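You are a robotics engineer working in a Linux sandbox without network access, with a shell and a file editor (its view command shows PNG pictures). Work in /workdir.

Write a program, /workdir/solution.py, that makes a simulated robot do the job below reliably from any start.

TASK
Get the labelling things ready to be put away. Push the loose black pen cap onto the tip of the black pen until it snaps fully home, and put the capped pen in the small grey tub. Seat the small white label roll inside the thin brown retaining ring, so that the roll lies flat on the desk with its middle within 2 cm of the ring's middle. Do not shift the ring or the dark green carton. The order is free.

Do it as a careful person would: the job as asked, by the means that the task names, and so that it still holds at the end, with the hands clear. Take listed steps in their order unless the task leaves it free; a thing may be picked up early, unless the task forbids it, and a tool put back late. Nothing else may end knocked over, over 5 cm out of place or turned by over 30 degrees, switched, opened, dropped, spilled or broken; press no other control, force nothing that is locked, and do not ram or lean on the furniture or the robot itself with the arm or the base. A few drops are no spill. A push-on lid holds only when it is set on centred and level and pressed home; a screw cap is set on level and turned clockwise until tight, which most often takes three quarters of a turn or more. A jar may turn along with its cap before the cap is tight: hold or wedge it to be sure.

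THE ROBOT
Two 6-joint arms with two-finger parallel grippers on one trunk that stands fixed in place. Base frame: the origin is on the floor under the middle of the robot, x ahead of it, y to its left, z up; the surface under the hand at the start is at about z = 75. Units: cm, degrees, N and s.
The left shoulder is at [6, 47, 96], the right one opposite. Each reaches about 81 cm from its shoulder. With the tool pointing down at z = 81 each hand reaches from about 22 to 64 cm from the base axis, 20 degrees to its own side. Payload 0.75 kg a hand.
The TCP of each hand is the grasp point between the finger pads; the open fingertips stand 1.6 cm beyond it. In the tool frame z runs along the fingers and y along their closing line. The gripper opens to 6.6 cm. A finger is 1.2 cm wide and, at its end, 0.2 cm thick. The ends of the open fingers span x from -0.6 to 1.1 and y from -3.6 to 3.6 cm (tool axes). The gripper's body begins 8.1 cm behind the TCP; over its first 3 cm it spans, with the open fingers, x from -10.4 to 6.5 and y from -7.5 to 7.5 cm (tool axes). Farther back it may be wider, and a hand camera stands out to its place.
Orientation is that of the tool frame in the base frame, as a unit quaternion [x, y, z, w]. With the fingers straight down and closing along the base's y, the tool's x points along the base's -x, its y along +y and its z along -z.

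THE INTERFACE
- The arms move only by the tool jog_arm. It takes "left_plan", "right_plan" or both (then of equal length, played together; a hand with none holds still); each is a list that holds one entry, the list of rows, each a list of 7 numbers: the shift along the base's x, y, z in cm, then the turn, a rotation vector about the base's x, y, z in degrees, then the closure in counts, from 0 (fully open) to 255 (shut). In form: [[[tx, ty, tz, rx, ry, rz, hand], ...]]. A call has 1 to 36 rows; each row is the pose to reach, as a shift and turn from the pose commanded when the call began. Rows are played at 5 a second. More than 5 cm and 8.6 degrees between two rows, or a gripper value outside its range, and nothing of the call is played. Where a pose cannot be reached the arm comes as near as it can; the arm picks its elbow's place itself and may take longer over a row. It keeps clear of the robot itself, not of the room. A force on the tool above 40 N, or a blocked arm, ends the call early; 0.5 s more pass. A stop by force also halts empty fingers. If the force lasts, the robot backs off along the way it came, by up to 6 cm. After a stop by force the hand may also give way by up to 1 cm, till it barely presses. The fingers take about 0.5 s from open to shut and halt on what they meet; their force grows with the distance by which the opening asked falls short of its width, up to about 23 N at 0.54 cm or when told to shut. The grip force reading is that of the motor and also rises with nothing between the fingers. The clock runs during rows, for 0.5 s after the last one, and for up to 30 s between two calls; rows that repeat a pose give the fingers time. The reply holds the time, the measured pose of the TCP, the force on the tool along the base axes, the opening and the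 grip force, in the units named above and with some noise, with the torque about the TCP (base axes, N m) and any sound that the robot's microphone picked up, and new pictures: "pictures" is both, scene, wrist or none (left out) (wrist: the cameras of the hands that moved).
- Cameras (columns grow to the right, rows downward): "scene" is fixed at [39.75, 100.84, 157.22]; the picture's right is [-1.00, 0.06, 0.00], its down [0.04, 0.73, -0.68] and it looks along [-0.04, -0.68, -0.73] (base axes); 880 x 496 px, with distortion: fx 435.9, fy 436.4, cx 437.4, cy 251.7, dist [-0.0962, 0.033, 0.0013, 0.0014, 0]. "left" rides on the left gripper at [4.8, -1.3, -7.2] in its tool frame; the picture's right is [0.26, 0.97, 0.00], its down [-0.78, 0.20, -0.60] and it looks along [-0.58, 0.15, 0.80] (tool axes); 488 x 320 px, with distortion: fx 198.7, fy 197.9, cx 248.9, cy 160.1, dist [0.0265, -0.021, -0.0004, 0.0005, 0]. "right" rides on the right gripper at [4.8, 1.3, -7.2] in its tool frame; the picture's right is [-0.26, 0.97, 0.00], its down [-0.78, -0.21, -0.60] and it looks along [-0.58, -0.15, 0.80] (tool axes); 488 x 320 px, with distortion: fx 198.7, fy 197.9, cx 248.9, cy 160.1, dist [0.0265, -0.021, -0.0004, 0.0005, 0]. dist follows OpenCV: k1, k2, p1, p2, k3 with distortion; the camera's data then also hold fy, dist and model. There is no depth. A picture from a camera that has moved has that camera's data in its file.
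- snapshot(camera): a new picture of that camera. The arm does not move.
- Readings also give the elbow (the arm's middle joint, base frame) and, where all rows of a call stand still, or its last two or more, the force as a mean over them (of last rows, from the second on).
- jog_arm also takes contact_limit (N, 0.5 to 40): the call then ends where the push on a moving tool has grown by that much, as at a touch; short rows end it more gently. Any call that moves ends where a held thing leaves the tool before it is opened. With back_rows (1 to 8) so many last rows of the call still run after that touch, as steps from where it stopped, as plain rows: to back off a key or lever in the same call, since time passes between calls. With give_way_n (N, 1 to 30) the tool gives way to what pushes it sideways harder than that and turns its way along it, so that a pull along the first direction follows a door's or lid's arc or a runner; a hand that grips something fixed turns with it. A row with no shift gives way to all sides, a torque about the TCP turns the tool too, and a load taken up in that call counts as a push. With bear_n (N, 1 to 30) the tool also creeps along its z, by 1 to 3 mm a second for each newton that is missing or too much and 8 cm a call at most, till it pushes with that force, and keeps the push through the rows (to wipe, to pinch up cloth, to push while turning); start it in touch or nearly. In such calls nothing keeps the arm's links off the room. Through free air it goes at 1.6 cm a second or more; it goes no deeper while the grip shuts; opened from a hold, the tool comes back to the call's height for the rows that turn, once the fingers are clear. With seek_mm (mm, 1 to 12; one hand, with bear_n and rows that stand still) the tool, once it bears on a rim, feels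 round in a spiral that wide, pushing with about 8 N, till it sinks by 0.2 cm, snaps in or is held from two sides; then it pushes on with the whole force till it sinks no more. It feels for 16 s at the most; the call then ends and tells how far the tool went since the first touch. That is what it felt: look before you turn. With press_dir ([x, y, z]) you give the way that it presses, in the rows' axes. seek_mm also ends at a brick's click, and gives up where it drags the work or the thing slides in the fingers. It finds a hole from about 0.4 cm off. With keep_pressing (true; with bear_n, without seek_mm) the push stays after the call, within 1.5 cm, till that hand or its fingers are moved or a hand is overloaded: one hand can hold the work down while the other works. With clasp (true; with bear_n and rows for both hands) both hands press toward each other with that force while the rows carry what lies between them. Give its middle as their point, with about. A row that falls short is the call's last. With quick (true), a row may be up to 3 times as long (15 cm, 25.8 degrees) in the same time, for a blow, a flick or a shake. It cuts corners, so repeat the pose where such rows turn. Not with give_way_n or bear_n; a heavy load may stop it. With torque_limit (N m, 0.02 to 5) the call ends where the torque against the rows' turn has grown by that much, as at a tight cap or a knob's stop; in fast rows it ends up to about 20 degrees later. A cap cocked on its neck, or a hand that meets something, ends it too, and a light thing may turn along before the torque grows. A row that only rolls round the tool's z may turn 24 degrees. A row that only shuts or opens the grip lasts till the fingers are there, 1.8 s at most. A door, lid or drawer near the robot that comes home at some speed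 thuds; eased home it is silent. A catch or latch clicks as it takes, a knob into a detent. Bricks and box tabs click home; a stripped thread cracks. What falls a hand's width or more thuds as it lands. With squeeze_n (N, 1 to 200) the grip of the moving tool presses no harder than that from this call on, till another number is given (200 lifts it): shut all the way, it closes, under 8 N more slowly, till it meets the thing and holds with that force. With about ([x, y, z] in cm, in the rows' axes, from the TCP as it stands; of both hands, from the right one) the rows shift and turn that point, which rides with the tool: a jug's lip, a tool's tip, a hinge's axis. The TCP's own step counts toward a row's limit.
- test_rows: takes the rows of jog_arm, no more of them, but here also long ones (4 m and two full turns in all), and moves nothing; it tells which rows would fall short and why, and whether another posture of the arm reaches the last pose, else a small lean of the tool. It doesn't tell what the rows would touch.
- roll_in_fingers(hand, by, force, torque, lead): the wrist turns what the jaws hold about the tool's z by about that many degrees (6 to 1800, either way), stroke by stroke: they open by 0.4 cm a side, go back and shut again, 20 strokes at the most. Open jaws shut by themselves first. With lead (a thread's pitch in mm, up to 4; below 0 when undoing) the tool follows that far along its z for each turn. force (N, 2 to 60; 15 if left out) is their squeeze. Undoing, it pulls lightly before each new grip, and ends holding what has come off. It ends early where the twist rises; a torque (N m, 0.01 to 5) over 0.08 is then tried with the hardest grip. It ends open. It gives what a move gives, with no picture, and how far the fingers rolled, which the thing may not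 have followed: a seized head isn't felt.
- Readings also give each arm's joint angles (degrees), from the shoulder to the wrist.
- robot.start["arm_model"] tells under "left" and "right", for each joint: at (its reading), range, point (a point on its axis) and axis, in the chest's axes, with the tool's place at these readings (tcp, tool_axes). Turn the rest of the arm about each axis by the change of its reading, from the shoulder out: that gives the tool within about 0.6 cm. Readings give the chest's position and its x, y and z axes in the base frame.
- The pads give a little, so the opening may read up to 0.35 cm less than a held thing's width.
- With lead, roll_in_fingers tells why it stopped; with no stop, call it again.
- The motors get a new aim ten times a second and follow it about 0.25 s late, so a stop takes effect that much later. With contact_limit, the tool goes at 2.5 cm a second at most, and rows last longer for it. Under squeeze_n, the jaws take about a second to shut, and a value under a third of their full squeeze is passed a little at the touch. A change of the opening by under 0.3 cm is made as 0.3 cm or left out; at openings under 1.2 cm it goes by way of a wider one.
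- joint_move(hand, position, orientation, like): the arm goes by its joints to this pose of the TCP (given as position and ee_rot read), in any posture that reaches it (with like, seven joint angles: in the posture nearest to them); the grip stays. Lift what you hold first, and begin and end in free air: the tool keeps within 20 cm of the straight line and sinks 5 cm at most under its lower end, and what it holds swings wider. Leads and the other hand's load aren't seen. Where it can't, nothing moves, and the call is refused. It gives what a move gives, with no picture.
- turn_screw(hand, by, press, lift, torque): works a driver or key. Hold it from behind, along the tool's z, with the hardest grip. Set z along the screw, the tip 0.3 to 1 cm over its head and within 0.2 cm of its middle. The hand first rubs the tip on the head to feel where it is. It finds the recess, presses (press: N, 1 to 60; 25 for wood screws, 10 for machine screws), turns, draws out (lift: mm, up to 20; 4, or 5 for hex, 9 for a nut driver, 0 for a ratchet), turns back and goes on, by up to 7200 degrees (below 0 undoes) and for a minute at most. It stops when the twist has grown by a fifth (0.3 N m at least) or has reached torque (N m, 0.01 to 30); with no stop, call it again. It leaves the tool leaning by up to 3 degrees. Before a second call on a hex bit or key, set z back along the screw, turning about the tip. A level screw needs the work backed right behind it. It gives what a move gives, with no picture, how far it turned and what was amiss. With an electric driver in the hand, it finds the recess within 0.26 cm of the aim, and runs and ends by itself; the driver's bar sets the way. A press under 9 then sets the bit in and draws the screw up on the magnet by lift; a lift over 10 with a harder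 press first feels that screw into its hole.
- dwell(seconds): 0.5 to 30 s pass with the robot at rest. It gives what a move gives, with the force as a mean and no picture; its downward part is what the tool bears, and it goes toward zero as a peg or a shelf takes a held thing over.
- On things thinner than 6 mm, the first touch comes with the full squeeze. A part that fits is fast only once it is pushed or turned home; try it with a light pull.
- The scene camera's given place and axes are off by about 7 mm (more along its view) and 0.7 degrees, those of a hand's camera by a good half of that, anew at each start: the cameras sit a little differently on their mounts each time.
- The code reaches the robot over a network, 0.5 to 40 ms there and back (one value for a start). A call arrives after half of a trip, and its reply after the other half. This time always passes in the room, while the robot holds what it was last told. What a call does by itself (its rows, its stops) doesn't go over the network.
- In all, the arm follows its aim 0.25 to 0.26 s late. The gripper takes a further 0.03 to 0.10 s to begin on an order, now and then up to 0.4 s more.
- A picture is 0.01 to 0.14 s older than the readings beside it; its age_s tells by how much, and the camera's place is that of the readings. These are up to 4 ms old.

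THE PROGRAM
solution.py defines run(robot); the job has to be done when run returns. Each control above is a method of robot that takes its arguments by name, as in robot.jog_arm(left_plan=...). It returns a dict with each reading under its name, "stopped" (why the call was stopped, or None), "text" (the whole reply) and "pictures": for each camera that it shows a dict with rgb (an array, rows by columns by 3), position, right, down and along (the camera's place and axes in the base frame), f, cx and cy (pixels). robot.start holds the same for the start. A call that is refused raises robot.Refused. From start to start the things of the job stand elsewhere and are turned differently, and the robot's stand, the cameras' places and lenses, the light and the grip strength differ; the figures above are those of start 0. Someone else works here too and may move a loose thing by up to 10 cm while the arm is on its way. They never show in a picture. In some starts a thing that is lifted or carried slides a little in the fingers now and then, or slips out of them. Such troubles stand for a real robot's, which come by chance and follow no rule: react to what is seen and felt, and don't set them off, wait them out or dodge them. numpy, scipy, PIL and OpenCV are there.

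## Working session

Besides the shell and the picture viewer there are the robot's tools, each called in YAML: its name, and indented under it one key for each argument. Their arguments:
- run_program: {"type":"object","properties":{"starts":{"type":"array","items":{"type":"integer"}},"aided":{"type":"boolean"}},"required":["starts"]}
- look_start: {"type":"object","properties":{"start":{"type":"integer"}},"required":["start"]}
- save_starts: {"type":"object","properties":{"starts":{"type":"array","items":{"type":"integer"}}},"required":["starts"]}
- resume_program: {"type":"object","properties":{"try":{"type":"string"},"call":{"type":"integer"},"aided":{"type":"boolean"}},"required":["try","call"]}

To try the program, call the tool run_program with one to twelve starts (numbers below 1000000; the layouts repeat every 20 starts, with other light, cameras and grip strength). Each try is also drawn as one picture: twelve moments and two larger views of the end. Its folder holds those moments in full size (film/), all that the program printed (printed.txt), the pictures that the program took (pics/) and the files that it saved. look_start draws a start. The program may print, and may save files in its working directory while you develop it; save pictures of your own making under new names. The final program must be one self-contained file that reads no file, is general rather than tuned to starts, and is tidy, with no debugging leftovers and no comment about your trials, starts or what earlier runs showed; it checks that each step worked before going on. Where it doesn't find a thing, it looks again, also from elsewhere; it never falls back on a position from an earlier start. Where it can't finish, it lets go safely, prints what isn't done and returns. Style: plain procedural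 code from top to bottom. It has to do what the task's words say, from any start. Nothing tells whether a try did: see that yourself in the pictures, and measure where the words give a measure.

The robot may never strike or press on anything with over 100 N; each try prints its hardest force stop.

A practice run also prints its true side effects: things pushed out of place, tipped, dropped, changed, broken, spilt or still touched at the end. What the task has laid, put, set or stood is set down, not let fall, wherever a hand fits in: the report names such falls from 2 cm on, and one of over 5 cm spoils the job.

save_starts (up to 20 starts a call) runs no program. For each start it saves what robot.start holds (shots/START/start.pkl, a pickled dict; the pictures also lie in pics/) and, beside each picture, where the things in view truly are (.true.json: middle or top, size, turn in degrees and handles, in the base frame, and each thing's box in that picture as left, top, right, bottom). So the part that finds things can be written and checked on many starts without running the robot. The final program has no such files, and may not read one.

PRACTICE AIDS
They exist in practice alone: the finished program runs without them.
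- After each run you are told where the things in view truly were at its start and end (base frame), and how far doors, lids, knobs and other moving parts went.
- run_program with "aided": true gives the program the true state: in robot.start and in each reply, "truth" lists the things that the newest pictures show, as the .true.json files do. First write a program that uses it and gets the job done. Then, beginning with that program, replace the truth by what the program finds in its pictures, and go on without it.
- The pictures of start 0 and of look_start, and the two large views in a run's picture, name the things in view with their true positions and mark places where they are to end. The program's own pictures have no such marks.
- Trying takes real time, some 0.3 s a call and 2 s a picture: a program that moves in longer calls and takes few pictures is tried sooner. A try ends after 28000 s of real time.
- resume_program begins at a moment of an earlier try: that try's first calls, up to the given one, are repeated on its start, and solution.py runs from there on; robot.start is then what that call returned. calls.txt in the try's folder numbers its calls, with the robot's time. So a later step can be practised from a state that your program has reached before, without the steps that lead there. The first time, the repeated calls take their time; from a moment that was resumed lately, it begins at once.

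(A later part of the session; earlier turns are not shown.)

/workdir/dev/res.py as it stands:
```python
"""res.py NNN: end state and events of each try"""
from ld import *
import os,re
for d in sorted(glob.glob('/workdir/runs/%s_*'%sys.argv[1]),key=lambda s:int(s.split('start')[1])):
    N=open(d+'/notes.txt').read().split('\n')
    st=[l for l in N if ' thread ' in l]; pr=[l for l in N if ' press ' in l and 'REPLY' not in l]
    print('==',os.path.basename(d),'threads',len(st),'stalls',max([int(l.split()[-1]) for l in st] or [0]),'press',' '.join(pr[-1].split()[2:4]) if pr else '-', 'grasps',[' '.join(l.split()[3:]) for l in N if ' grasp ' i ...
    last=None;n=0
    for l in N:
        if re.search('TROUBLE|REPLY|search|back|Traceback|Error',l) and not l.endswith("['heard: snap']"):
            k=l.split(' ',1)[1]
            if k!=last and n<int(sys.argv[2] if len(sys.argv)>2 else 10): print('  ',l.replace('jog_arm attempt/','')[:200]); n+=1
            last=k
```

run_program:
  starts: [52,50,41,43,44,46,47,49]
  aided: true

```text
start 52: the program ran to its end; ended at 258 s after 164 calls; force stops 0; side effects: none; picture: runs/028_start52/film.png
truly, at the start (base frame, cm): gel pen middle [57.0, -0.8, 85.8], turned -90.0 degrees; desk waste tub middle [46.6, 8.9, 78.0], turned 60.0 degrees; small label roll middle [57.9, -31.4, 76.8], turned -64.0 degrees; bare desk strip top [47.7, 8.0, 75.0], turned -90.0 degrees; brown rubber band middle [40.7, -26.7, 75.1], turned -89.0 degrees; pen cap middle [52.7, -8.5, 85.7], turned 0.0 degrees; near dust flap of the y-series carton middle [61.7, 47.5, 86.7], turned to 142.0 degrees (shut 0.0, open 150.0); sealed cragfil carton middle [53.0, -5.0, 80.1], turned -90.0 degrees; ink pad middle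 [67.0, 62.0, 75.6], turned -90.0 degrees; tester switch middle [69.4, -29.6, 78.9], turned to -12.0 degrees (shut -12.0, open 12.0); y-series carton tuck flap middle [72.8, 41.1, 95.7], turned to 18.0 degrees (shut 4.0, open 90.0); sponge middle [67.0, -45.0, 76.6]; rubber stamp middle [76.0, 62.0, 78.9], turned -90.0 degrees; y-series carton lid middle [72.8, 41.0, 90.4], turned to 100.0 degrees (shut 0.0, open 175.0)
truly, at the end (base frame, cm): gel pen middle [46.3, 9.4, 77.9], turned -151.0 degrees; desk waste tub middle [46.7, 8.5, 78.0], turned 60.0 degrees; small label roll middle [40.7, -26.7, 76.8], turned -61.0 degrees; bare desk strip top [47.7, 8.0, 75.0], turned -90.0 degrees; brown rubber band middle [40.7, -26.7, 75.1], turned -89.0 degrees; near dust flap of the y-series carton middle [61.7, 47.5, 86.7], turned to 142.0 degrees (shut 0.0, open 150.0); y-series carton tuck flap middle [72.8, 41.1, 95.7], turned to 18.0 degrees (shut 4.0, open 90.0); sealed cragfil carton middle [53.0, -5.3, 80.1], turned -91.0 degrees; y-series carton lid middle [72.8, 41.0, 90.4], turned to 100.0 degrees (shut 0.0, open 175.0); tester switch middle [69.4, -29.6, 78.9], turned to -12.0 degrees (shut -12.0, open 12.0); pen cap middle [48.9, 3.6, 76.2], turned 3.0 degrees; sponge middle [67.0, -45.0, 76.6]; lot k pouch middle [72.1, 32.4, 77.2]; lot k pouch middle [71.9, 32.4, 76.3]; test key middle [74.8, -29.6, 78.8], slid to -0.0 (shut 0.0, open 0.2); protective film middle [71.9, 17.5, 75.6], its own corners [[63.4, 20.4, 75.6], [63.9, 13.5, 75.6], [79.6, 14.6, 75.6], [79.1, 21.5, 75.6]], 100% lying open
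truly, parts that move: near dust flap of the y-series carton turns from 0 (shut) to 150 (open) degrees: 142 at the start, 142 to 142 on the way, 142 at the end; tester switch turns from -12 (shut) to 12 (open) degrees: -12 at the start, -12 to -12 on the way, -12 at the end; y-series carton tuck flap turns from 4 (shut) to 90 (open) degrees: 18 at the start, 18 to 18 on the way, 18 at the end; y-series carton lid turns from 0 (shut) to 175 (open) degrees: 100 at the start, 100 to 100 on the way, 100 at the end; test key slides from 0 (shut) to 2 (open) mm: -0 at the start, -0 to -0 on the way, -0 at the end; contact bar turns from 0 (shut) to 110 (open) degrees: 110 at the start, 110 to 110 on the way, 110 at the end
done: cap the pen
done: put the pen in the tub
done: seat the roll in the ring

start 50: the program ran to its end; ended at 780 s after 699 calls; force stops 1, the hardest at 40 N; side effects: pen/cap is still touched; picture: runs/028_start50/film.png
truly, at the start (base frame, cm): gel pen middle [57.0, -0.8, 85.8], turned -90.0 degrees; desk waste tub middle [46.5, 18.0, 78.0], turned -118.0 degrees; small label roll middle [58.0, -28.2, 76.8], turned 114.0 degrees; bare desk strip top [47.7, 8.0, 75.0], turned -90.0 degrees; pen cap middle [52.7, -8.5, 85.7], turned 0.0 degrees; sealed cragfil carton middle [53.0, -5.0, 80.1], turned -90.0 degrees; brown rubber band middle [42.1, -39.5, 75.1], turned -89.0 degrees; tester switch middle [69.4, -29.6, 78.9], turned to -12.0 degrees (shut -12.0, open 12.0); test key middle [74.8, -29.6, 78.8], slid to -0.0 (shut 0.0, open 0.2); sponge middle [67.0, -45.0, 76.6]; bare phone screen middle [71.2, 8.5, 75.4], turned -93.0 degrees; screen tester middle [76.0, -24.0, 77.4], turned -90.0 degrees; contact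 bar middle [79.2, -11.8, 85.2], turned to 110.0 degrees (shut 0.0, open 110.0)
truly, at the end (base frame, cm): gel pen middle [53.2, -3.2, 85.8], turned -105.0 degrees; desk waste tub middle [46.5, 18.0, 78.0], turned -118.0 degrees; small label roll middle [58.0, -28.2, 76.8], turned 114.0 degrees; bare desk strip top [47.7, 8.0, 75.0], turned -90.0 degrees; pen cap middle [41.8, -30.4, 99.6], turned 23.0 degrees; brown rubber band middle [42.1, -39.5, 75.1], turned -89.0 degrees; near dust flap of the y-series carton middle [61.7, 47.5, 86.7], turned to 142.0 degrees (shut 0.0, open 150.0); y-series carton tuck flap middle [72.8, 41.1, 95.7], turned to 18.0 degrees (shut 4.0, open 90.0); sealed cragfil carton middle [53.0, -5.1, 80.1], turned -91.0 degrees; tester switch middle [69.4, -29.6, 78.9], turned to -12.0 degrees (shut -12.0, open 12.0); y-series carton lid middle [72.8, 41.0, 90.4], turned to 100.0 degrees (shut 0.0, open 175.0); sponge middle [67.0, -45.0, 76.6]; lot k pouch middle [72.1, 32.4, 77.2]; lot k pouch middle [71.9, 32.4, 76.3]; test key middle [74.8, -29.6, 78.8], slid to -0.0 (shut 0.0, open 0.2); lot k pouch middle [71.7, 32.4, 75.4]
truly, parts that move: tester switch turns from -12 (shut) to 12 (open) degrees: -12 at the start, -12 to -12 on the way, -12 at the end; test key slides from 0 (shut) to 2 (open) mm: -0 at the start, -0 to -0 on the way, -0 at the end; contact bar turns from 0 (shut) to 110 (open) degrees: 110 at the start, 110 to 110 on the way, 110 at the end; near dust flap of the y-series carton turns from 0 (shut) to 150 (open) degrees: 142 at the start, 142 to 142 on the way, 142 at the end; y-series carton tuck flap turns from 4 (shut) to 90 (open) degrees: 18 at the start, 18 to 18 on the way, 18 at the end; y-series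 carton lid turns from 0 (shut) to 175 (open) degrees: 100 at the start, 100 to 100 on the way, 100 at the end
cap_pen: there is no place to lay the cap
cap_pen: there is no place to lay the cap
cap_pen: there is no place to lay the cap
cap_pen: stopped in row 5 (left hand): the force on the tool passed its limit at 40 N (the readings are from after the stop) (hand on the other arm); the commanded pose is now the measured one
cap_pen: there is no place to lay the cap
empty_hands: there is no place to lay the cap
empty_hands: there is no place to lay the cap
empty_hands: there is no place to lay the cap
empty_hands: there is no place to lay the cap
empty_hands: there is no place to lay the cap
empty_hands: there is no place to lay the cap
empty_hands: there is no place to lay the cap
empty_hands: there is no place to lay the cap
empty_hands: there is no place to lay the cap
empty_hands: there is no place to lay the cap
NOT DONE: cap the pen
NOT DONE: put the pen in the tub
NOT DONE: seat the roll in the ring

start 41: the program ran to its end; ended at 242 s after 166 calls; force stops 0; side effects: none; picture: runs/028_start41/film.png
truly, at the start (base frame, cm): gel pen middle [52.0, 4.2, 85.8], turned -90.0 degrees; desk waste tub middle [43.7, 25.6, 78.0], turned -168.0 degrees; small label roll middle [52.3, -22.0, 76.8], turned 81.0 degrees; bare desk strip top [42.7, 13.0, 75.0], turned -90.0 degrees; pen cap middle [47.7, -3.5, 85.7], turned 0.0 degrees; brown rubber band middle [36.2, -26.2, 75.1], turned -89.0 degrees; sealed cragfil carton middle [48.0, 0.0, 80.1], turned -90.0 degrees; tester switch middle [64.4, -24.6, 78.9], turned to -12.0 degrees (shut -12.0, open 12.0); test key middle [69.8, -24.6, 78.8], slid to -0.0 (shut 0.0, open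 0.2); sponge middle [62.0, -40.0, 76.6]; bare phone screen middle [66.2, 13.5, 75.4], turned -93.0 degrees; screen tester middle [71.0, -19.0, 77.4], turned -90.0 degrees; contact bar middle [74.2, -6.9, 85.2], turned to 110.0 degrees (shut 0.0, open 110.0); protective film middle [66.9, 22.4, 75.6], its own corners [[58.4, 25.4, 75.6], [58.9, 18.5, 75.6], [74.6, 19.6, 75.6], [74.1, 26.5, 75.6]], 100% lying open; filmed phone screen middle [66.5, 22.5, 75.4], turned -86.0 degrees; silicone work mat middle [67.5, 13.0, 75.1], turned -89.0 degrees
truly, at the end (base frame, cm): gel pen middle [44.5, 24.9, 78.0], turned 44.0 degrees; desk waste tub middle [43.7, 25.6, 78.0], turned -168.0 degrees; small label roll middle [36.2, -26.2, 76.8], turned 81.0 degrees; pen cap middle [39.6, 29.1, 76.2], turned -152.0 degrees; brown rubber band middle [36.2, -26.2, 75.1], turned -89.0 degrees; near dust flap of the y-series carton middle [56.7, 52.5, 86.7], turned to 142.0 degrees (shut 0.0, open 150.0); y-series carton tuck flap middle [67.8, 46.1, 95.7], turned to 18.0 degrees (shut 4.0, open 90.0); tester switch middle [64.4, -24.6, 78.9], turned to -12.0 degrees (shut -12.0, open 12.0); y-series carton lid middle [67.8, 46.0, 90.4], turned to 100.0 degrees (shut 0.0, open 175.0); sponge middle [62.0, -40.0, 76.6]; lot k pouch middle [67.1, 37.3, 77.2]; test key middle [69.8, -24.6, 78.8], slid to -0.0 (shut 0.0, open 0.2); lot k pouch middle [67.0, 37.4, 76.3]; sealed cragfil carton middle [48.0, 0.0, 80.1], turned -90.0 degrees; protective film middle [66.9, 22.4, 75.6], its own corners [[58.4, 25.4, 75.6], [58.9, 18.5, 75.6], [74.6, 19.6, 75.6], [74.1, 26.5, 75.6]], 100% lying open; filmed phone screen middle [66.5, 22.5, 75.4], turned -86.0 degrees
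truly, parts that move: tester switch turns from -12 (shut) to 12 (open) degrees: -12 at the start, -12 to -12 on the way, -12 at the end; test key slides from 0 (shut) to 2 (open) mm: -0 at the start, -0 to -0 on the way, -0 at the end; contact bar turns from 0 (shut) to 110 (open) degrees: 110 at the start, 110 to 110 on the way, 110 at the end; near dust flap of the y-series carton turns from 0 (shut) to 150 (open) degrees: 142 at the start, 142 to 142 on the way, 142 at the end; y-series carton tuck flap turns from 4 (shut) to 90 (open) degrees: 18 at the start, 18 to 18 on the way, 18 at the end; y-series carton lid turns from 0 (shut) to 175 (open) degrees: 100 at the start, 100 to 100 on the way, 100 at the end
done: cap the pen
done: put the pen in the tub
done: seat the roll in the ring

start 43: the program ran to its end; ended at 239 s after 155 calls; force stops 0; side effects: none; picture: runs/028_start43/film.png
truly, at the start (base frame, cm): gel pen middle [52.0, 4.2, 85.8], turned -90.0 degrees; desk waste tub middle [35.9, 25.4, 78.0], turned 37.0 degrees; small label roll middle [52.7, -17.0, 76.8], turned -95.0 degrees; bare desk strip top [42.7, 13.0, 75.0], turned -90.0 degrees; pen cap middle [47.7, -3.5, 85.7], turned 0.0 degrees; sealed cragfil carton middle [48.0, 0.0, 80.1], turned -90.0 degrees; brown rubber band middle [35.5, -36.4, 75.1], turned -89.0 degrees; tester switch middle [64.4, -24.6, 78.9], turned to -12.0 degrees (shut -12.0, open 12.0); bare phone screen middle [66.2, 13.5, 75.4], turned -93.0 degrees; sponge middle [62.0, -40.0, 76.6]; test key middle [69.8, -24.6, 78.8], slid to -0.0 (shut 0.0, open 0.2); protective film middle [66.9, 22.4, 75.6], its own corners [[58.4, 25.4, 75.6], [58.9, 18.5, 75.6], [74.6, 19.6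, 75.6], [74.1, 26.5, 75.6]], 100% lying open; filmed phone screen middle [66.5, 22.5, 75.4], turned -86.0 degrees; silicone work mat middle [67.5, 13.0, 75.1], turned -89.0 degrees; lot h pouch middle [67.1, 3.2, 75.6]; screen tester middle [71.0, -19.0, 77.4], turned -90.0 degrees
truly, at the end (base frame, cm): gel pen middle [35.9, 24.4, 77.9], turned -2.0 degrees; desk waste tub middle [35.9, 25.4, 78.0], turned 37.0 degrees; small label roll middle [35.4, -36.4, 76.8], turned -96.0 degrees; bare desk strip top [42.7, 13.0, 75.0], turned -90.0 degrees; pen cap middle [35.7, 30.8, 76.2], turned 157.0 degrees; brown rubber band middle [35.5, -36.4, 75.1], turned -89.0 degrees; near dust flap of the y-series carton middle [56.7, 52.5, 86.7], turned to 142.0 degrees (shut 0.0, open 150.0); y-series carton tuck flap middle [67.8, 46.1, 95.7], turned to 18.0 degrees (shut 4.0, open 90.0); tester switch middle [64.4, -24.6, 78.9], turned to -12.0 degrees (shut -12.0, open 12.0); y-series carton lid middle [67.8, 46.0, 90.4], turned to 100.0 degrees (shut 0.0, open 175.0); sponge middle [62.0, -40.0, 76.6]; lot k pouch middle [67.1, 37.3, 77.2]; lot k pouch middle [67.0, 37.4, 76.3]; protective film middle [66.9, 22.4, 75.6], its own corners [[58.4, 25.4, 75.6], [58.9, 18.5, 75.6], [74.6, 19.6, 75.6], [74.1, 26.5, 75.6]], 100% lying open; test key middle [69.8, -24.6, 78.8], slid to -0.0 (shut 0.0, open 0.2); filmed phone screen middle [66.5, 22.5, 75.4], turned -86.0 degrees
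truly, parts that move: tester switch turns from -12 (shut) to 12 (open) degrees: -12 at the start, -12 to -12 on the way, -12 at the end; test key slides from 0 (shut) to 2 (open) mm: -0 at the start, -0 to -0 on the way, -0 at the end; near dust flap of the y-series carton turns from 0 (shut) to 150 (open) degrees: 142 at the start, 142 to 142 on the way, 142 at the end; y-series carton tuck flap turns from 4 (shut) to 90 (open) degrees: 18 at the start, 18 to 18 on the way, 18 at the end; y-series carton lid turns from 0 (shut) to 175 (open) degrees: 100 at the start, 100 to 100 on the way, 100 at the end; contact bar turns from 0 (shut) to 110 (open) degrees: 110 at the start, 110 to 110 on the way, 110 at the end
done: cap the pen
done: put the pen in the tub
done: seat the roll in the ring

start 44: the program ran to its end; ended at 272 s after 190 calls; force stops 0; side effects: none; picture: runs/028_start44/film.png
truly, at the start (base frame, cm): gel pen middle [52.0, 4.2, 85.8], turned -90.0 degrees; desk waste tub middle [34.9, 22.5, 78.0], turned 5.0 degrees; small label roll middle [50.4, -14.9, 76.8], turned -16.0 degrees; bare desk strip top [42.7, 13.0, 75.0], turned -90.0 degrees; pen cap middle [47.7, -3.5, 85.7], turned 0.0 degrees; sealed cragfil carton middle [48.0, 0.0, 80.1], turned -90.0 degrees; brown rubber band middle [44.4, -30.4, 75.1], turned -89.0 degrees; tester switch middle [64.4, -24.6, 78.9], turned to -12.0 degrees (shut -12.0, open 12.0); bare phone screen middle [66.2, 13.5, 75.4], turned -93.0 degrees; protective film middle [66.9, 22.4, 75.6], its own corners [[58.4, 25.4, 75.6], [58.9, 18.5, 75.6], [74.6, 19.6, 75.6], [74.1, 26.5, 75.6]], 100% lying open; filmed phone screen middle [66.5, 22.5, 75.4], turned -86.0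 degrees; silicone work mat middle [67.5, 13.0, 75.1], turned -89.0 degrees; lot h pouch middle [67.1, 3.2, 75.6]
truly, at the end (base frame, cm): gel pen middle [34.4, 21.5, 78.1], turned -20.0 degrees; desk waste tub middle [34.9, 22.5, 78.0], turned 5.0 degrees; small label roll middle [44.6, -30.4, 76.8], turned -13.0 degrees; pen cap middle [37.7, 27.0, 76.4], turned 149.0 degrees; brown rubber band middle [44.4, -30.4, 75.1], turned -89.0 degrees; near dust flap of the y-series carton middle [56.7, 52.5, 86.7], turned to 142.0 degrees (shut 0.0, open 150.0); y-series carton tuck flap middle [67.8, 46.1, 95.7], turned to 18.0 degrees (shut 4.0, open 90.0); tester switch middle [64.4, -24.6, 78.9], turned to -12.0 degrees (shut -12.0, open 12.0); y-series carton lid middle [67.8, 46.0, 90.4], turned to 100.0 degrees (shut 0.0, open 175.0); sponge middle [62.0, -40.0, 76.6]; lot k pouch middle [67.1, 37.3, 77.2]; lot k pouch middle [67.0, 37.4, 76.3]; protective film middle [66.9, 22.4, 75.6], its own corners [[58.4, 25.4, 75.6], [58.9, 18.5, 75.6], [74.6, 19.6, 75.6], [74.1, 26.5, 75.6]], 100% lying open; test key middle [69.8, -24.6, 78.8], slid to -0.0 (shut 0.0, open 0.2); filmed phone screen middle [66.5, 22.5, 75.4], turned -86.0 degrees; lot k pouch middle [66.7, 37.3, 75.4]
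truly, parts that move: tester switch turns from -12 (shut) to 12 (open) degrees: -12 at the start, -12 to -12 on the way, -12 at the end; near dust flap of the y-series carton turns from 0 (shut) to 150 (open) degrees: 142 at the start, 142 to 142 on the way, 142 at the end; y-series carton tuck flap turns from 4 (shut) to 90 (open) degrees: 18 at the start, 18 to 18 on the way, 18 at the end; y-series carton lid turns from 0 (shut) to 175 (open) degrees: 100 at the start, 100 to 100 on the way, 100 at the end; test key slides from 0 (shut) to 2 (open) mm: -0 at the start, -0 to -0 on the way, -0 at the end; contact bar turns from 0 (shut) to 110 (open) degrees: 110 at the start, 110 to 110 on the way, 110 at the end
seat_roll: the roll slipped out of the fingers
done: cap the pen
done: put the pen in the tub
done: seat the roll in the ring

start 46: the program ran to its end; ended at 226 s after 157 calls; force stops 0; side effects: none; picture: runs/028_start46/film.png
truly, at the start (base frame, cm): gel pen middle [52.0, 4.2, 85.8], turned -90.0 degrees; desk waste tub middle [48.3, 18.4, 78.0], turned -94.0 degrees; small label roll middle [51.5, -17.8, 76.8], turned 113.0 degrees; bare desk strip top [42.7, 13.0, 75.0], turned -90.0 degrees; pen cap middle [47.7, -3.5, 85.7], turned 0.0 degrees; brown rubber band middle [37.3, -27.2, 75.1], turned -89.0 degrees; sealed cragfil carton middle [48.0, 0.0, 80.1], turned -90.0 degrees; tester switch middle [64.4, -24.6, 78.9], turned to -12.0 degrees (shut -12.0, open 12.0); test key middle [69.8, -24.6, 78.8], slid to -0.0 (shut 0.0, open 0.2); sponge middle [62.0, -40.0, 76.6]; screen tester middle [71.0, -19.0, 77.4], turned -90.0 degrees; contact bar middle [74.2, -6.9, 85.2], turned to 110.0 degrees (shut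 0.0, open 110.0); lot h pouch middle [67.1, 3.2, 75.6]; bare phone screen middle [66.2, 13.5, 75.4], turned -93.0 degrees
truly, at the end (base frame, cm): gel pen middle [49.0, 18.9, 78.2], turned 127.0 degrees; desk waste tub middle [48.1, 18.3, 78.0], turned -94.0 degrees; small label roll middle [37.4, -27.2, 76.8], turned 117.0 degrees; bare desk strip top [42.7, 13.0, 75.0], turned -90.0 degrees; brown rubber band middle [37.3, -27.2, 75.1], turned -89.0 degrees; pen cap middle [43.6, 15.5, 76.4], turned -62.0 degrees; near dust flap of the y-series carton middle [56.7, 52.5, 86.7], turned to 142.0 degrees (shut 0.0, open 150.0); y-series carton tuck flap middle [67.8, 46.1, 95.7], turned to 18.0 degrees (shut 4.0, open 90.0); tester switch middle [64.4, -24.6, 78.9], turned to -12.0 degrees (shut -12.0, open 12.0); y-series carton lid middle [67.8, 46.0, 90.4], turned to 100.0 degrees (shut 0.0, open 175.0); sponge middle [62.0, -40.0, 76.6]; lot k pouch middle [67.1, 37.3, 77.2]; lot k pouch middle [67.0, 37.4, 76.3]; test key middle [69.8, -24.6, 78.8], slid to -0.0 (shut 0.0, open 0.2); protective film middle [66.9, 22.4, 75.6], its own corners [[58.4, 25.4, 75.6], [58.9, 18.5, 75.6], [74.6, 19.6, 75.6], [74.1, 26.5, 75.6]], 100% lying open; filmed phone screen middle [66.5, 22.5, 75.4], turned -86.0 degrees
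truly, parts that move: tester switch turns from -12 (shut) to 12 (open) degrees: -12 at the start, -12 to -12 on the way, -12 at the end; test key slides from 0 (shut) to 2 (open) mm: -0 at the start, -0 to -0 on the way, -0 at the end; contact bar turns from 0 (shut) to 110 (open) degrees: 110 at the start, 110 to 110 on the way, 110 at the end; near dust flap of the y-series carton turns from 0 (shut) to 150 (open) degrees: 142 at the start, 142 to 142 on the way, 142 at the end; y-series carton tuck flap turns from 4 (shut) to 90 (open) degrees: 18 at the start, 18 to 18 on the way, 18 at the end; y-series carton lid turns from 0 (shut) to 175 (open) degrees: 100 at the start, 100 to 100 on the way, 100 at the end
done: cap the pen
done: put the pen in the tub
done: seat the roll in the ring

start 47: the program ran to its end; ended at 230 s after 153 calls; force stops 0; side effects: none; picture: runs/028_start47/film.png
truly, at the start (base frame, cm): gel pen middle [52.0, 4.2, 85.8], turned -90.0 degrees; desk waste tub middle [38.8, 30.8, 78.0], turned -85.0 degrees; small label roll middle [43.0, -36.1, 76.8], turned 21.0 degrees; bare desk strip top [42.7, 13.0, 75.0], turned -90.0 degrees; pen cap middle [47.7, -3.5, 85.7], turned 0.0 degrees; sealed cragfil carton middle [48.0, 0.0, 80.1], turned -90.0 degrees; brown rubber band middle [45.8, -16.9, 75.1], turned -89.0 degrees; bare phone screen middle [66.2, 13.5, 75.4], turned -93.0 degrees; silicone work mat middle [67.5, 13.0, 75.1], turned -89.0 degrees; protective film middle [66.9, 22.4, 75.6], its own corners [[58.4, 25.4, 75.6], [58.9, 18.5, 75.6], [74.6, 19.6, 75.6], [74.1, 26.5, 75.6]], 100% lying open; filmed phone screen middle [66.5, 22.5, 75.4], turned -86.0 degrees
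truly, at the end (base frame, cm): gel pen middle [39.7, 30.3, 77.9], turned 61.0 degrees; desk waste tub middle [38.8, 30.8, 78.0], turned -85.0 degrees; small label roll middle [45.9, -16.9, 76.8], turned 21.0 degrees; bare desk strip top [42.7, 13.0, 75.0], turned -90.0 degrees; pen cap middle [34.2, 33.5, 76.2], turned -144.0 degrees; brown rubber band middle [45.8, -16.9, 75.1], turned -89.0 degrees; near dust flap of the y-series carton middle [56.7, 52.5, 86.7], turned to 142.0 degrees (shut 0.0, open 150.0); y-series carton tuck flap middle [67.8, 46.1, 95.7], turned to 18.0 degrees (shut 4.0, open 90.0); tester switch middle [64.4, -24.6, 78.9], turned to -12.0 degrees (shut -12.0, open 12.0); y-series carton lid middle [67.8, 46.0, 90.4], turned to 100.0 degrees (shut 0.0, open 175.0); sponge middle [62.0, -40.0, 76.6]; lot k pouch middle [67.1, 37.3, 77.2]; test key middle [69.8, -24.6, 78.8], slid to -0.0 (shut 0.0, open 0.2); lot k pouch middle [67.0, 37.4, 76.3]; protective film middle [66.9, 22.4, 75.6], its own corners [[58.4, 25.4, 75.6], [58.9, 18.5, 75.6], [74.6, 19.6, 75.6], [74.1, 26.5, 75.6]], 100% lying open; filmed phone screen middle [66.5, 22.5, 75.4], turned -86.0 degrees
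truly, parts that move: near dust flap of the y-series carton turns from 0 (shut) to 150 (open) degrees: 142 at the start, 142 to 142 on the way, 142 at the end; y-series carton tuck flap turns from 4 (shut) to 90 (open) degrees: 18 at the start, 18 to 18 on the way, 18 at the end; y-series carton lid turns from 0 (shut) to 175 (open) degrees: 100 at the start, 100 to 100 on the way, 100 at the end; tester switch turns from -12 (shut) to 12 (open) degrees: -12 at the start, -12 to -12 on the way, -12 at the end; test key slides from 0 (shut) to 2 (open) mm: -0 at the start, -0 to -0 on the way, -0 at the end; contact bar turns from 0 (shut) to 110 (open) degrees: 110 at the start, 110 to 110 on the way, 110 at the end
done: cap the pen
done: put the pen in the tub
done: seat the roll in the ring

start 49: the program ran to its end; ended at 242 s after 159 calls; force stops 0; side effects: none; picture: runs/028_start49/film.png
truly, at the start (base frame, cm): gel pen middle [52.0, 4.2, 85.8], turned -90.0 degrees; desk waste tub middle [35.9, 14.5, 78.0], turned 97.0 degrees; small label roll middle [49.7, -20.4, 76.8], turned 175.0 degrees; bare desk strip top [42.7, 13.0, 75.0], turned -90.0 degrees; pen cap middle [47.7, -3.5, 85.7], turned 0.0 degrees; sealed cragfil carton middle [48.0, 0.0, 80.1], turned -90.0 degrees; brown rubber band middle [37.8, -33.0, 75.1], turned -89.0 degrees; bare phone screen middle [66.2, 13.5, 75.4], turned -93.0 degrees; silicone work mat middle [67.5, 13.0, 75.1], turned -89.0 degrees; lot h pouch middle [67.1, 3.2, 75.6]; protective film middle [66.9, 22.4, 75.6], its own corners [[58.4, 25.4, 75.6], [58.9, 18.5, 75.6], [74.6, 19.6, 75.6], [74.1, 26.5, 75.6]], 100% lying open; filmed phone screen middle [66.5, 22.5, 75.4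], turned -86.0 degrees; tester switch middle [64.4, -24.6, 78.9], turned to -12.0 degrees (shut -12.0, open 12.0)
truly, at the end (base frame, cm): gel pen middle [35.2, 14.0, 77.9], turned -48.0 degrees; desk waste tub middle [36.0, 14.7, 78.0], turned 98.0 degrees; small label roll middle [37.7, -33.0, 76.8], turned 174.0 degrees; bare desk strip top [42.7, 13.0, 75.0], turned -90.0 degrees; brown rubber band middle [37.8, -33.0, 75.1], turned -89.0 degrees; pen cap middle [39.8, 18.5, 76.2], turned 114.0 degrees; near dust flap of the y-series carton middle [56.7, 52.5, 86.7], turned to 142.0 degrees (shut 0.0, open 150.0); y-series carton tuck flap middle [67.8, 46.1, 95.7], turned to 18.0 degrees (shut 4.0, open 90.0); tester switch middle [64.4, -24.6, 78.9], turned to -12.0 degrees (shut -12.0, open 12.0); y-series carton lid middle [67.8, 46.0, 90.4], turned to 100.0 degrees (shut 0.0, open 175.0); sponge middle [62.0, -40.0, 76.6]; test key middle [69.8, -24.6, 78.8], slid to -0.0 (shut 0.0, open 0.2); sealed cragfil carton middle [48.0, 0.0, 80.1], turned -90.0 degrees; protective film middle [66.9, 22.4, 75.6], its own corners [[58.4, 25.4, 75.6], [58.9, 18.5, 75.6], [74.6, 19.6, 75.6], [74.1, 26.5, 75.6]], 100% lying open; filmed phone screen middle [66.5, 22.5, 75.4], turned -86.0 degrees; screen tester middle [71.0, -19.0, 77.4], turned -90.0 degrees
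truly, parts that move: tester switch turns from -12 (shut) to 12 (open) degrees: -12 at the start, -12 to -12 on the way, -12 at the end; near dust flap of the y-series carton turns from 0 (shut) to 150 (open) degrees: 142 at the start, 142 to 142 on the way, 142 at the end; y-series carton tuck flap turns from 4 (shut) to 90 (open) degrees: 18 at the start, 18 to 18 on the way, 18 at the end; y-series carton lid turns from 0 (shut) to 175 (open) degrees: 100 at the start, 100 to 100 on the way, 100 at the end; test key slides from 0 (shut) to 2 (open) mm: -0 at the start, -0 to -0 on the way, -0 at the end; contact bar turns from 0 (shut) to 110 (open) degrees: 110 at the start, 110 to 110 on the way, 110 at the end
done: cap the pen
done: put the pen in the tub
done: seat the roll in the ring
```

```bash
cd /workdir/dev; python3 res.py 028 4; echo; grep -v " thread " ../runs/028_start50/notes.txt | cut -c1-170 | head -120
```

```text
== 028_start41 threads 10 stalls 0 press 6.0 5.1 grasps ['45 0 True 0.4', '45 0 True 0.4'] 3 done
   125 search roll [53.2, -28.82, 78.11] -0.0
== 028_start43 threads 10 stalls 0 press 6.0 5.06 grasps ['45 0 True 0.4', '45 0 True 0.4'] 3 done
== 028_start44 threads 10 stalls 0 press 6.0 5.09 grasps ['45 0 True 0.4', '45 0 True 0.4'] 3 done
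   143 REPLY seat_roll/<genexpr>/take/rise/glide/follow/play stopped in row 6 (right hand): the held thing left the tool; the commanded pose is now the measured one []
   143 TROUBLE seat_roll the roll slipped out of the fingers
   150 search roll [50.09, -14.29, 78.54] 0.0
== 028_start46 threads 9 stalls 0 press 6.0 5.1 grasps ['45 0 True 0.4', '45 0 True 0.4'] 3 done
== 028_start47 threads 10 stalls 0 press 7.5 5.11 grasps ['45 0 True 0.4', '45 0 True 0.4'] 3 done
== 028_start49 threads 11 stalls 0 press 6.0 5.09 grasps ['45 0 True 0.4', '45 0 True 0.4'] 3 done
== 028_start50 threads 208 stalls 13 press 12.0 5.21 grasps ['45 -10 True 0.16', '45 0 True 0.4', '45 0 True 0.4', '45 0 True 0.4', '45 0 True 0.4'] 0 done
   109 back 7.25 [0.01, 0.0, 0.06]
   160 back 7.18 [-0.17, 0.0, 0.22]
   214 back 7.35 [-0.1, 0.0, 0.09]
   251 back 7.27 [-0.14, 0.0, 0.1]
== 028_start52 threads 10 stalls 0 press 6.0 5.16 grasps ['45 -5 True 0.24', '45 0 True 0.4'] 3 done

25 [60, 69, 78, 71, 33, 17, 55, 61, 0, 17, 111, 83, 59, 70, 60, 62]
25 carton [54.04, -4.6, 85.01] 0.34
25 tub [47.43, 18.3, 80.6] 152.5
25 roll [59.02, -27.65, 78.42] -0.0
25 ring [43.3, -39.08, 74.8] 0.0
25 pen [57.98, -0.12, 85.37] 0.63
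25 cap [53.92, -8.16, 85.35] 91.66
28 grasp 0 45 -10 True 0.16
34 seen pen [58.03, -0.56, 85.51] 0.41
34 grasp 0 45 -10 True 0.16
45 down [0.06, 0.08, 0.14]
46 down [-0.07, 0.14, -0.39]
48 gap pen 0.84
52 grasp 0 45 0 True 0.24
58 seen cap [53.73, -8.07, 85.32] 89.42
58 grasp 0 45 0 True 0.4
69 down [0.16, -0.08, 0.51]
70 down [0.1, -0.02, 0.07]
72 gap cap 1.05
79 gauge pen 0.6 51 0.75 48 moved [-0.05, 0.01, 0.07] [-1.25, -0.68]
83 gauge pen 0.56 51 0.7 74 moved [-0.07, -0.0, -0.02] [0.14, -0.25]
83 gauge cap 0.56 31 0.91 24 moved [-0.48, -0.05, 0.67] [0.33, 0.02]
86 gauge pen 0.54 51 0.72 77 moved [0.03, 0.0, 0.03] [0.14, -0.06]
86 gauge cap 0.54 33 0.91 24 moved [0.3, 0.03, -0.05] [-0.41, 0.0]
97 press 1.5 5.23 [-0.01, 0.0, 0.07]
98 press 3.0 5.19 [-0.01, 0.0, 0.09]
99 press 4.5 5.17 [0.01, 0.0, 0.04]
100 press 6.0 5.16 [0.01, -0.0, 0.03]
101 press 7.5 5.08 [0.03, -0.0, 0.0]
102 press 9.0 5.05 [-0.01, 0.0, 0.04]
103 press 10.5 5.06 [-0.02, 0.0, 0.07]
104 press 12.0 5.08 [-0.0, 0.0, 0.05]
106 failed round
109 back 7.25 [0.01, 0.0, 0.06]
112 gauge pen 0.55 51 0.7 66 moved [-0.05, -0.0, -0.05] [0.09, 0.31]
112 gauge cap 0.52 28 0.91 24 moved [-0.32, -0.01, 0.02] [0.67, -0.02]
115 gauge pen 0.52 51 0.72 73 moved [0.03, 0.0, 0.02] [-0.28, -0.14]
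115 gauge cap 0.48 27 0.93 24 moved [-0.03, -0.02, 0.03] [-0.28, 0.01]
148 press 1.5 5.57 [0.03, 0.0, 0.07]
149 press 3.0 5.57 [0.04, 0.0, 0.08]
150 press 4.5 5.55 [0.02, 0.0, 0.07]
151 press 6.0 5.44 [0.05, -0.0, -0.01]
152 press 7.5 5.43 [0.05, -0.0, -0.03]
153 press 9.0 5.44 [0.06, -0.0, 0.01]
154 press 10.5 5.47 [0.09, -0.0, 0.01]
155 press 12.0 5.47 [0.1, -0.0, -0.03]
157 failed round
160 back 7.18 [-0.17, 0.0, 0.22]
163 gauge pen 0.63 51 0.7 87 moved [-0.01, -0.01, -0.03] [0.07, -0.05]
163 gauge cap 0.5 29 0.94 24 moved [0.35, 0.05, -0.02] [-0.08, 0.0]
172 gauge pen 0.55 51 0.71 67 moved [0.02, -0.0, 0.03] [0.09, -0.11]
172 gauge cap 0.47 27 0.94 24 moved [-0.37, -0.11, -0.02] [0.03, -0.0]
202 press 1.5 5.57 [0.03, 0.0, 0.09]
203 press 3.0 5.55 [0.03, 0.0, 0.05]
204 press 4.5 5.57 [0.03, -0.0, 0.03]
205 press 6.0 5.58 [0.04, -0.0, 0.04]
206 press 7.5 5.49 [0.05, -0.0, -0.05]
207 press 9.0 5.45 [0.07, -0.0, -0.0]
208 press 10.5 5.48 [0.11, -0.0, -0.01]
209 press 12.0 5.5 [0.07, -0.0, -0.04]
211 failed round
214 back 7.35 [-0.1, 0.0, 0.09]
217 gauge pen 0.59 51 0.72 73 moved [-0.04, 0.0, 0.02] [-0.24, -0.35]
217 gauge cap 0.51 28 0.92 24 moved [0.38, 0.08, 0.0] [-0.01, -0.0]
221 gauge pen 0.6 51 0.7 68 moved [-0.0, 0.0, -0.01] [0.19, 0.07]
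221 gauge cap 0.57 22 0.88 24 moved [-0.64, -0.1, -0.02] [-0.11, 0.02]
248 failed round
251 back 7.27 [-0.14, 0.0, 0.1]
260 down [0.05, -0.04, 0.31]
261 down [0.1, -0.04, 0.2]
262 down [0.11, -0.04, 0.12]
263 down [0.09, -0.03, 0.12]
268 TROUBLE cap_pen there is no place to lay the cap
269 grasp 0 45 0 True 0.4
276 seen pen [54.1, -2.96, 85.46] -14.7
276 grasp 0 45 0 True 0.4
286 down [0.14, -0.07, 0.45]
287 down [0.08, 0.08, 0.06]
289 gap pen 0.86
299 gauge pen 0.63 51 0.77 48 moved [-0.19, 0.01, 0.04] [-0.99, 0.84]
304 gauge pen 0.59 51 0.74 72 moved [-0.04, 0.02, 0.1] [-0.5, -0.99]
304 gauge cap 0.45 34 0.45 24 moved [0.51, 0.02, 1.01] [0.13, 0.01]
308 gauge pen 0.63 51 0.74 58 moved [-0.05, -0.01, -0.01] [0.69, -0.11]
308 gauge cap 0.49 32 0.48 24 moved [0.26, 0.06, -0.35] [0.14, -0.01]
323 press 1.5 5.23 [-0.08, -0.0, -0.11]
324 press 3.0 5.22 [-0.07, -0.0, -0.15]
325 press 4.5 5.25 [-0.06, -0.0, -0.2]
326 press 6.0 5.2 [-0.05, -0.0, -0.18]
327 press 7.5 5.13 [-0.04, -0.0, -0.16]
328 press 9.0 5.11 [-0.05, -0.0, -0.14]
329 press 10.5 5.09 [0.02, -0.0, -0.1]
330 press 12.0 5.14 [0.04, -0.0, -0.12]
332 failed round
335 back 7.26 [-0.09, 0.0, 0.26]
338 gauge pen 0.66 51 0.76 61 moved [0.06, 0.01, 0.02] [0.29, 0.34]
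338 gauge cap 0.5 28 0.47 24 moved [-0.87, -0.06, 0.26] [-0.24, -0.0]
346 gauge pen 0.48 51 0.72 66 moved [-0.19, -0.03, -0.05] [2.07, -0.65]
346 gauge cap 0.48 28 0.47 24 moved [0.05, 0.0, 0.02] [0.34, -0.01]
375 press 1.5 5.39 [-0.32, -0.01, -0.28]
376 press 3.0 5.36 [-0.32, -0.01, -0.27]
377 press 4.5 5.31 [-0.28, -0.01, -0.32]
378 press 6.0 5.25 [-0.27, -0.01, -0.35]
379 press 7.5 5.23 [-0.17, -0.01, -0.21]
380 press 9.0 5.18 [-0.1, -0.01, -0.25]
381 press 10.5 5.18 [-0.1, -0.01, -0.25]
382 press 12.0 5.21 [-0.11, -0.01, -0.26]
384 failed round
387 back 7.31 [-0.13, -0.0, 0.03]
390 gauge pen 0.61 51 0.72 59 moved [-0.06, 0.02, -0.06] [-1.62, 5.02]
390 gauge cap 0.42 28 0.59 24 moved [-0.02, -0.01, -0.02] [-0.11, 0.01]
394 gauge pen 0.7 51 0.7 64 moved [0.2, 0.0, -0.04] [-1.59, 0.63]
394 gauge cap 0.48 29 0.52 24 moved [0.02, 0.02, -0.01] [-0.26, 0.03]
419 failed round
422 back 7.23 [-0.0, 0.0, 0.1]
425 gauge pen 0.65 51 0.69 64 moved [0.02, -0.0, 0.0] [0.25, 0.19]
425 gauge cap 0.47 30 0.48 24 moved [0.56, 0.01, -0.01] [0.22, -0.02]
428 gauge pen 0.59 51 0.73 59 moved [-0.0, -0.02, 0.02] [0.98, -0.42]
428 gauge cap 0.49 30 0.39 24 moved [-0.01, -0.01, 0.03] [-0.02, 0.0]
429 failed round
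432 back 7.45 [-0.05, -0.0, -0.05]
```

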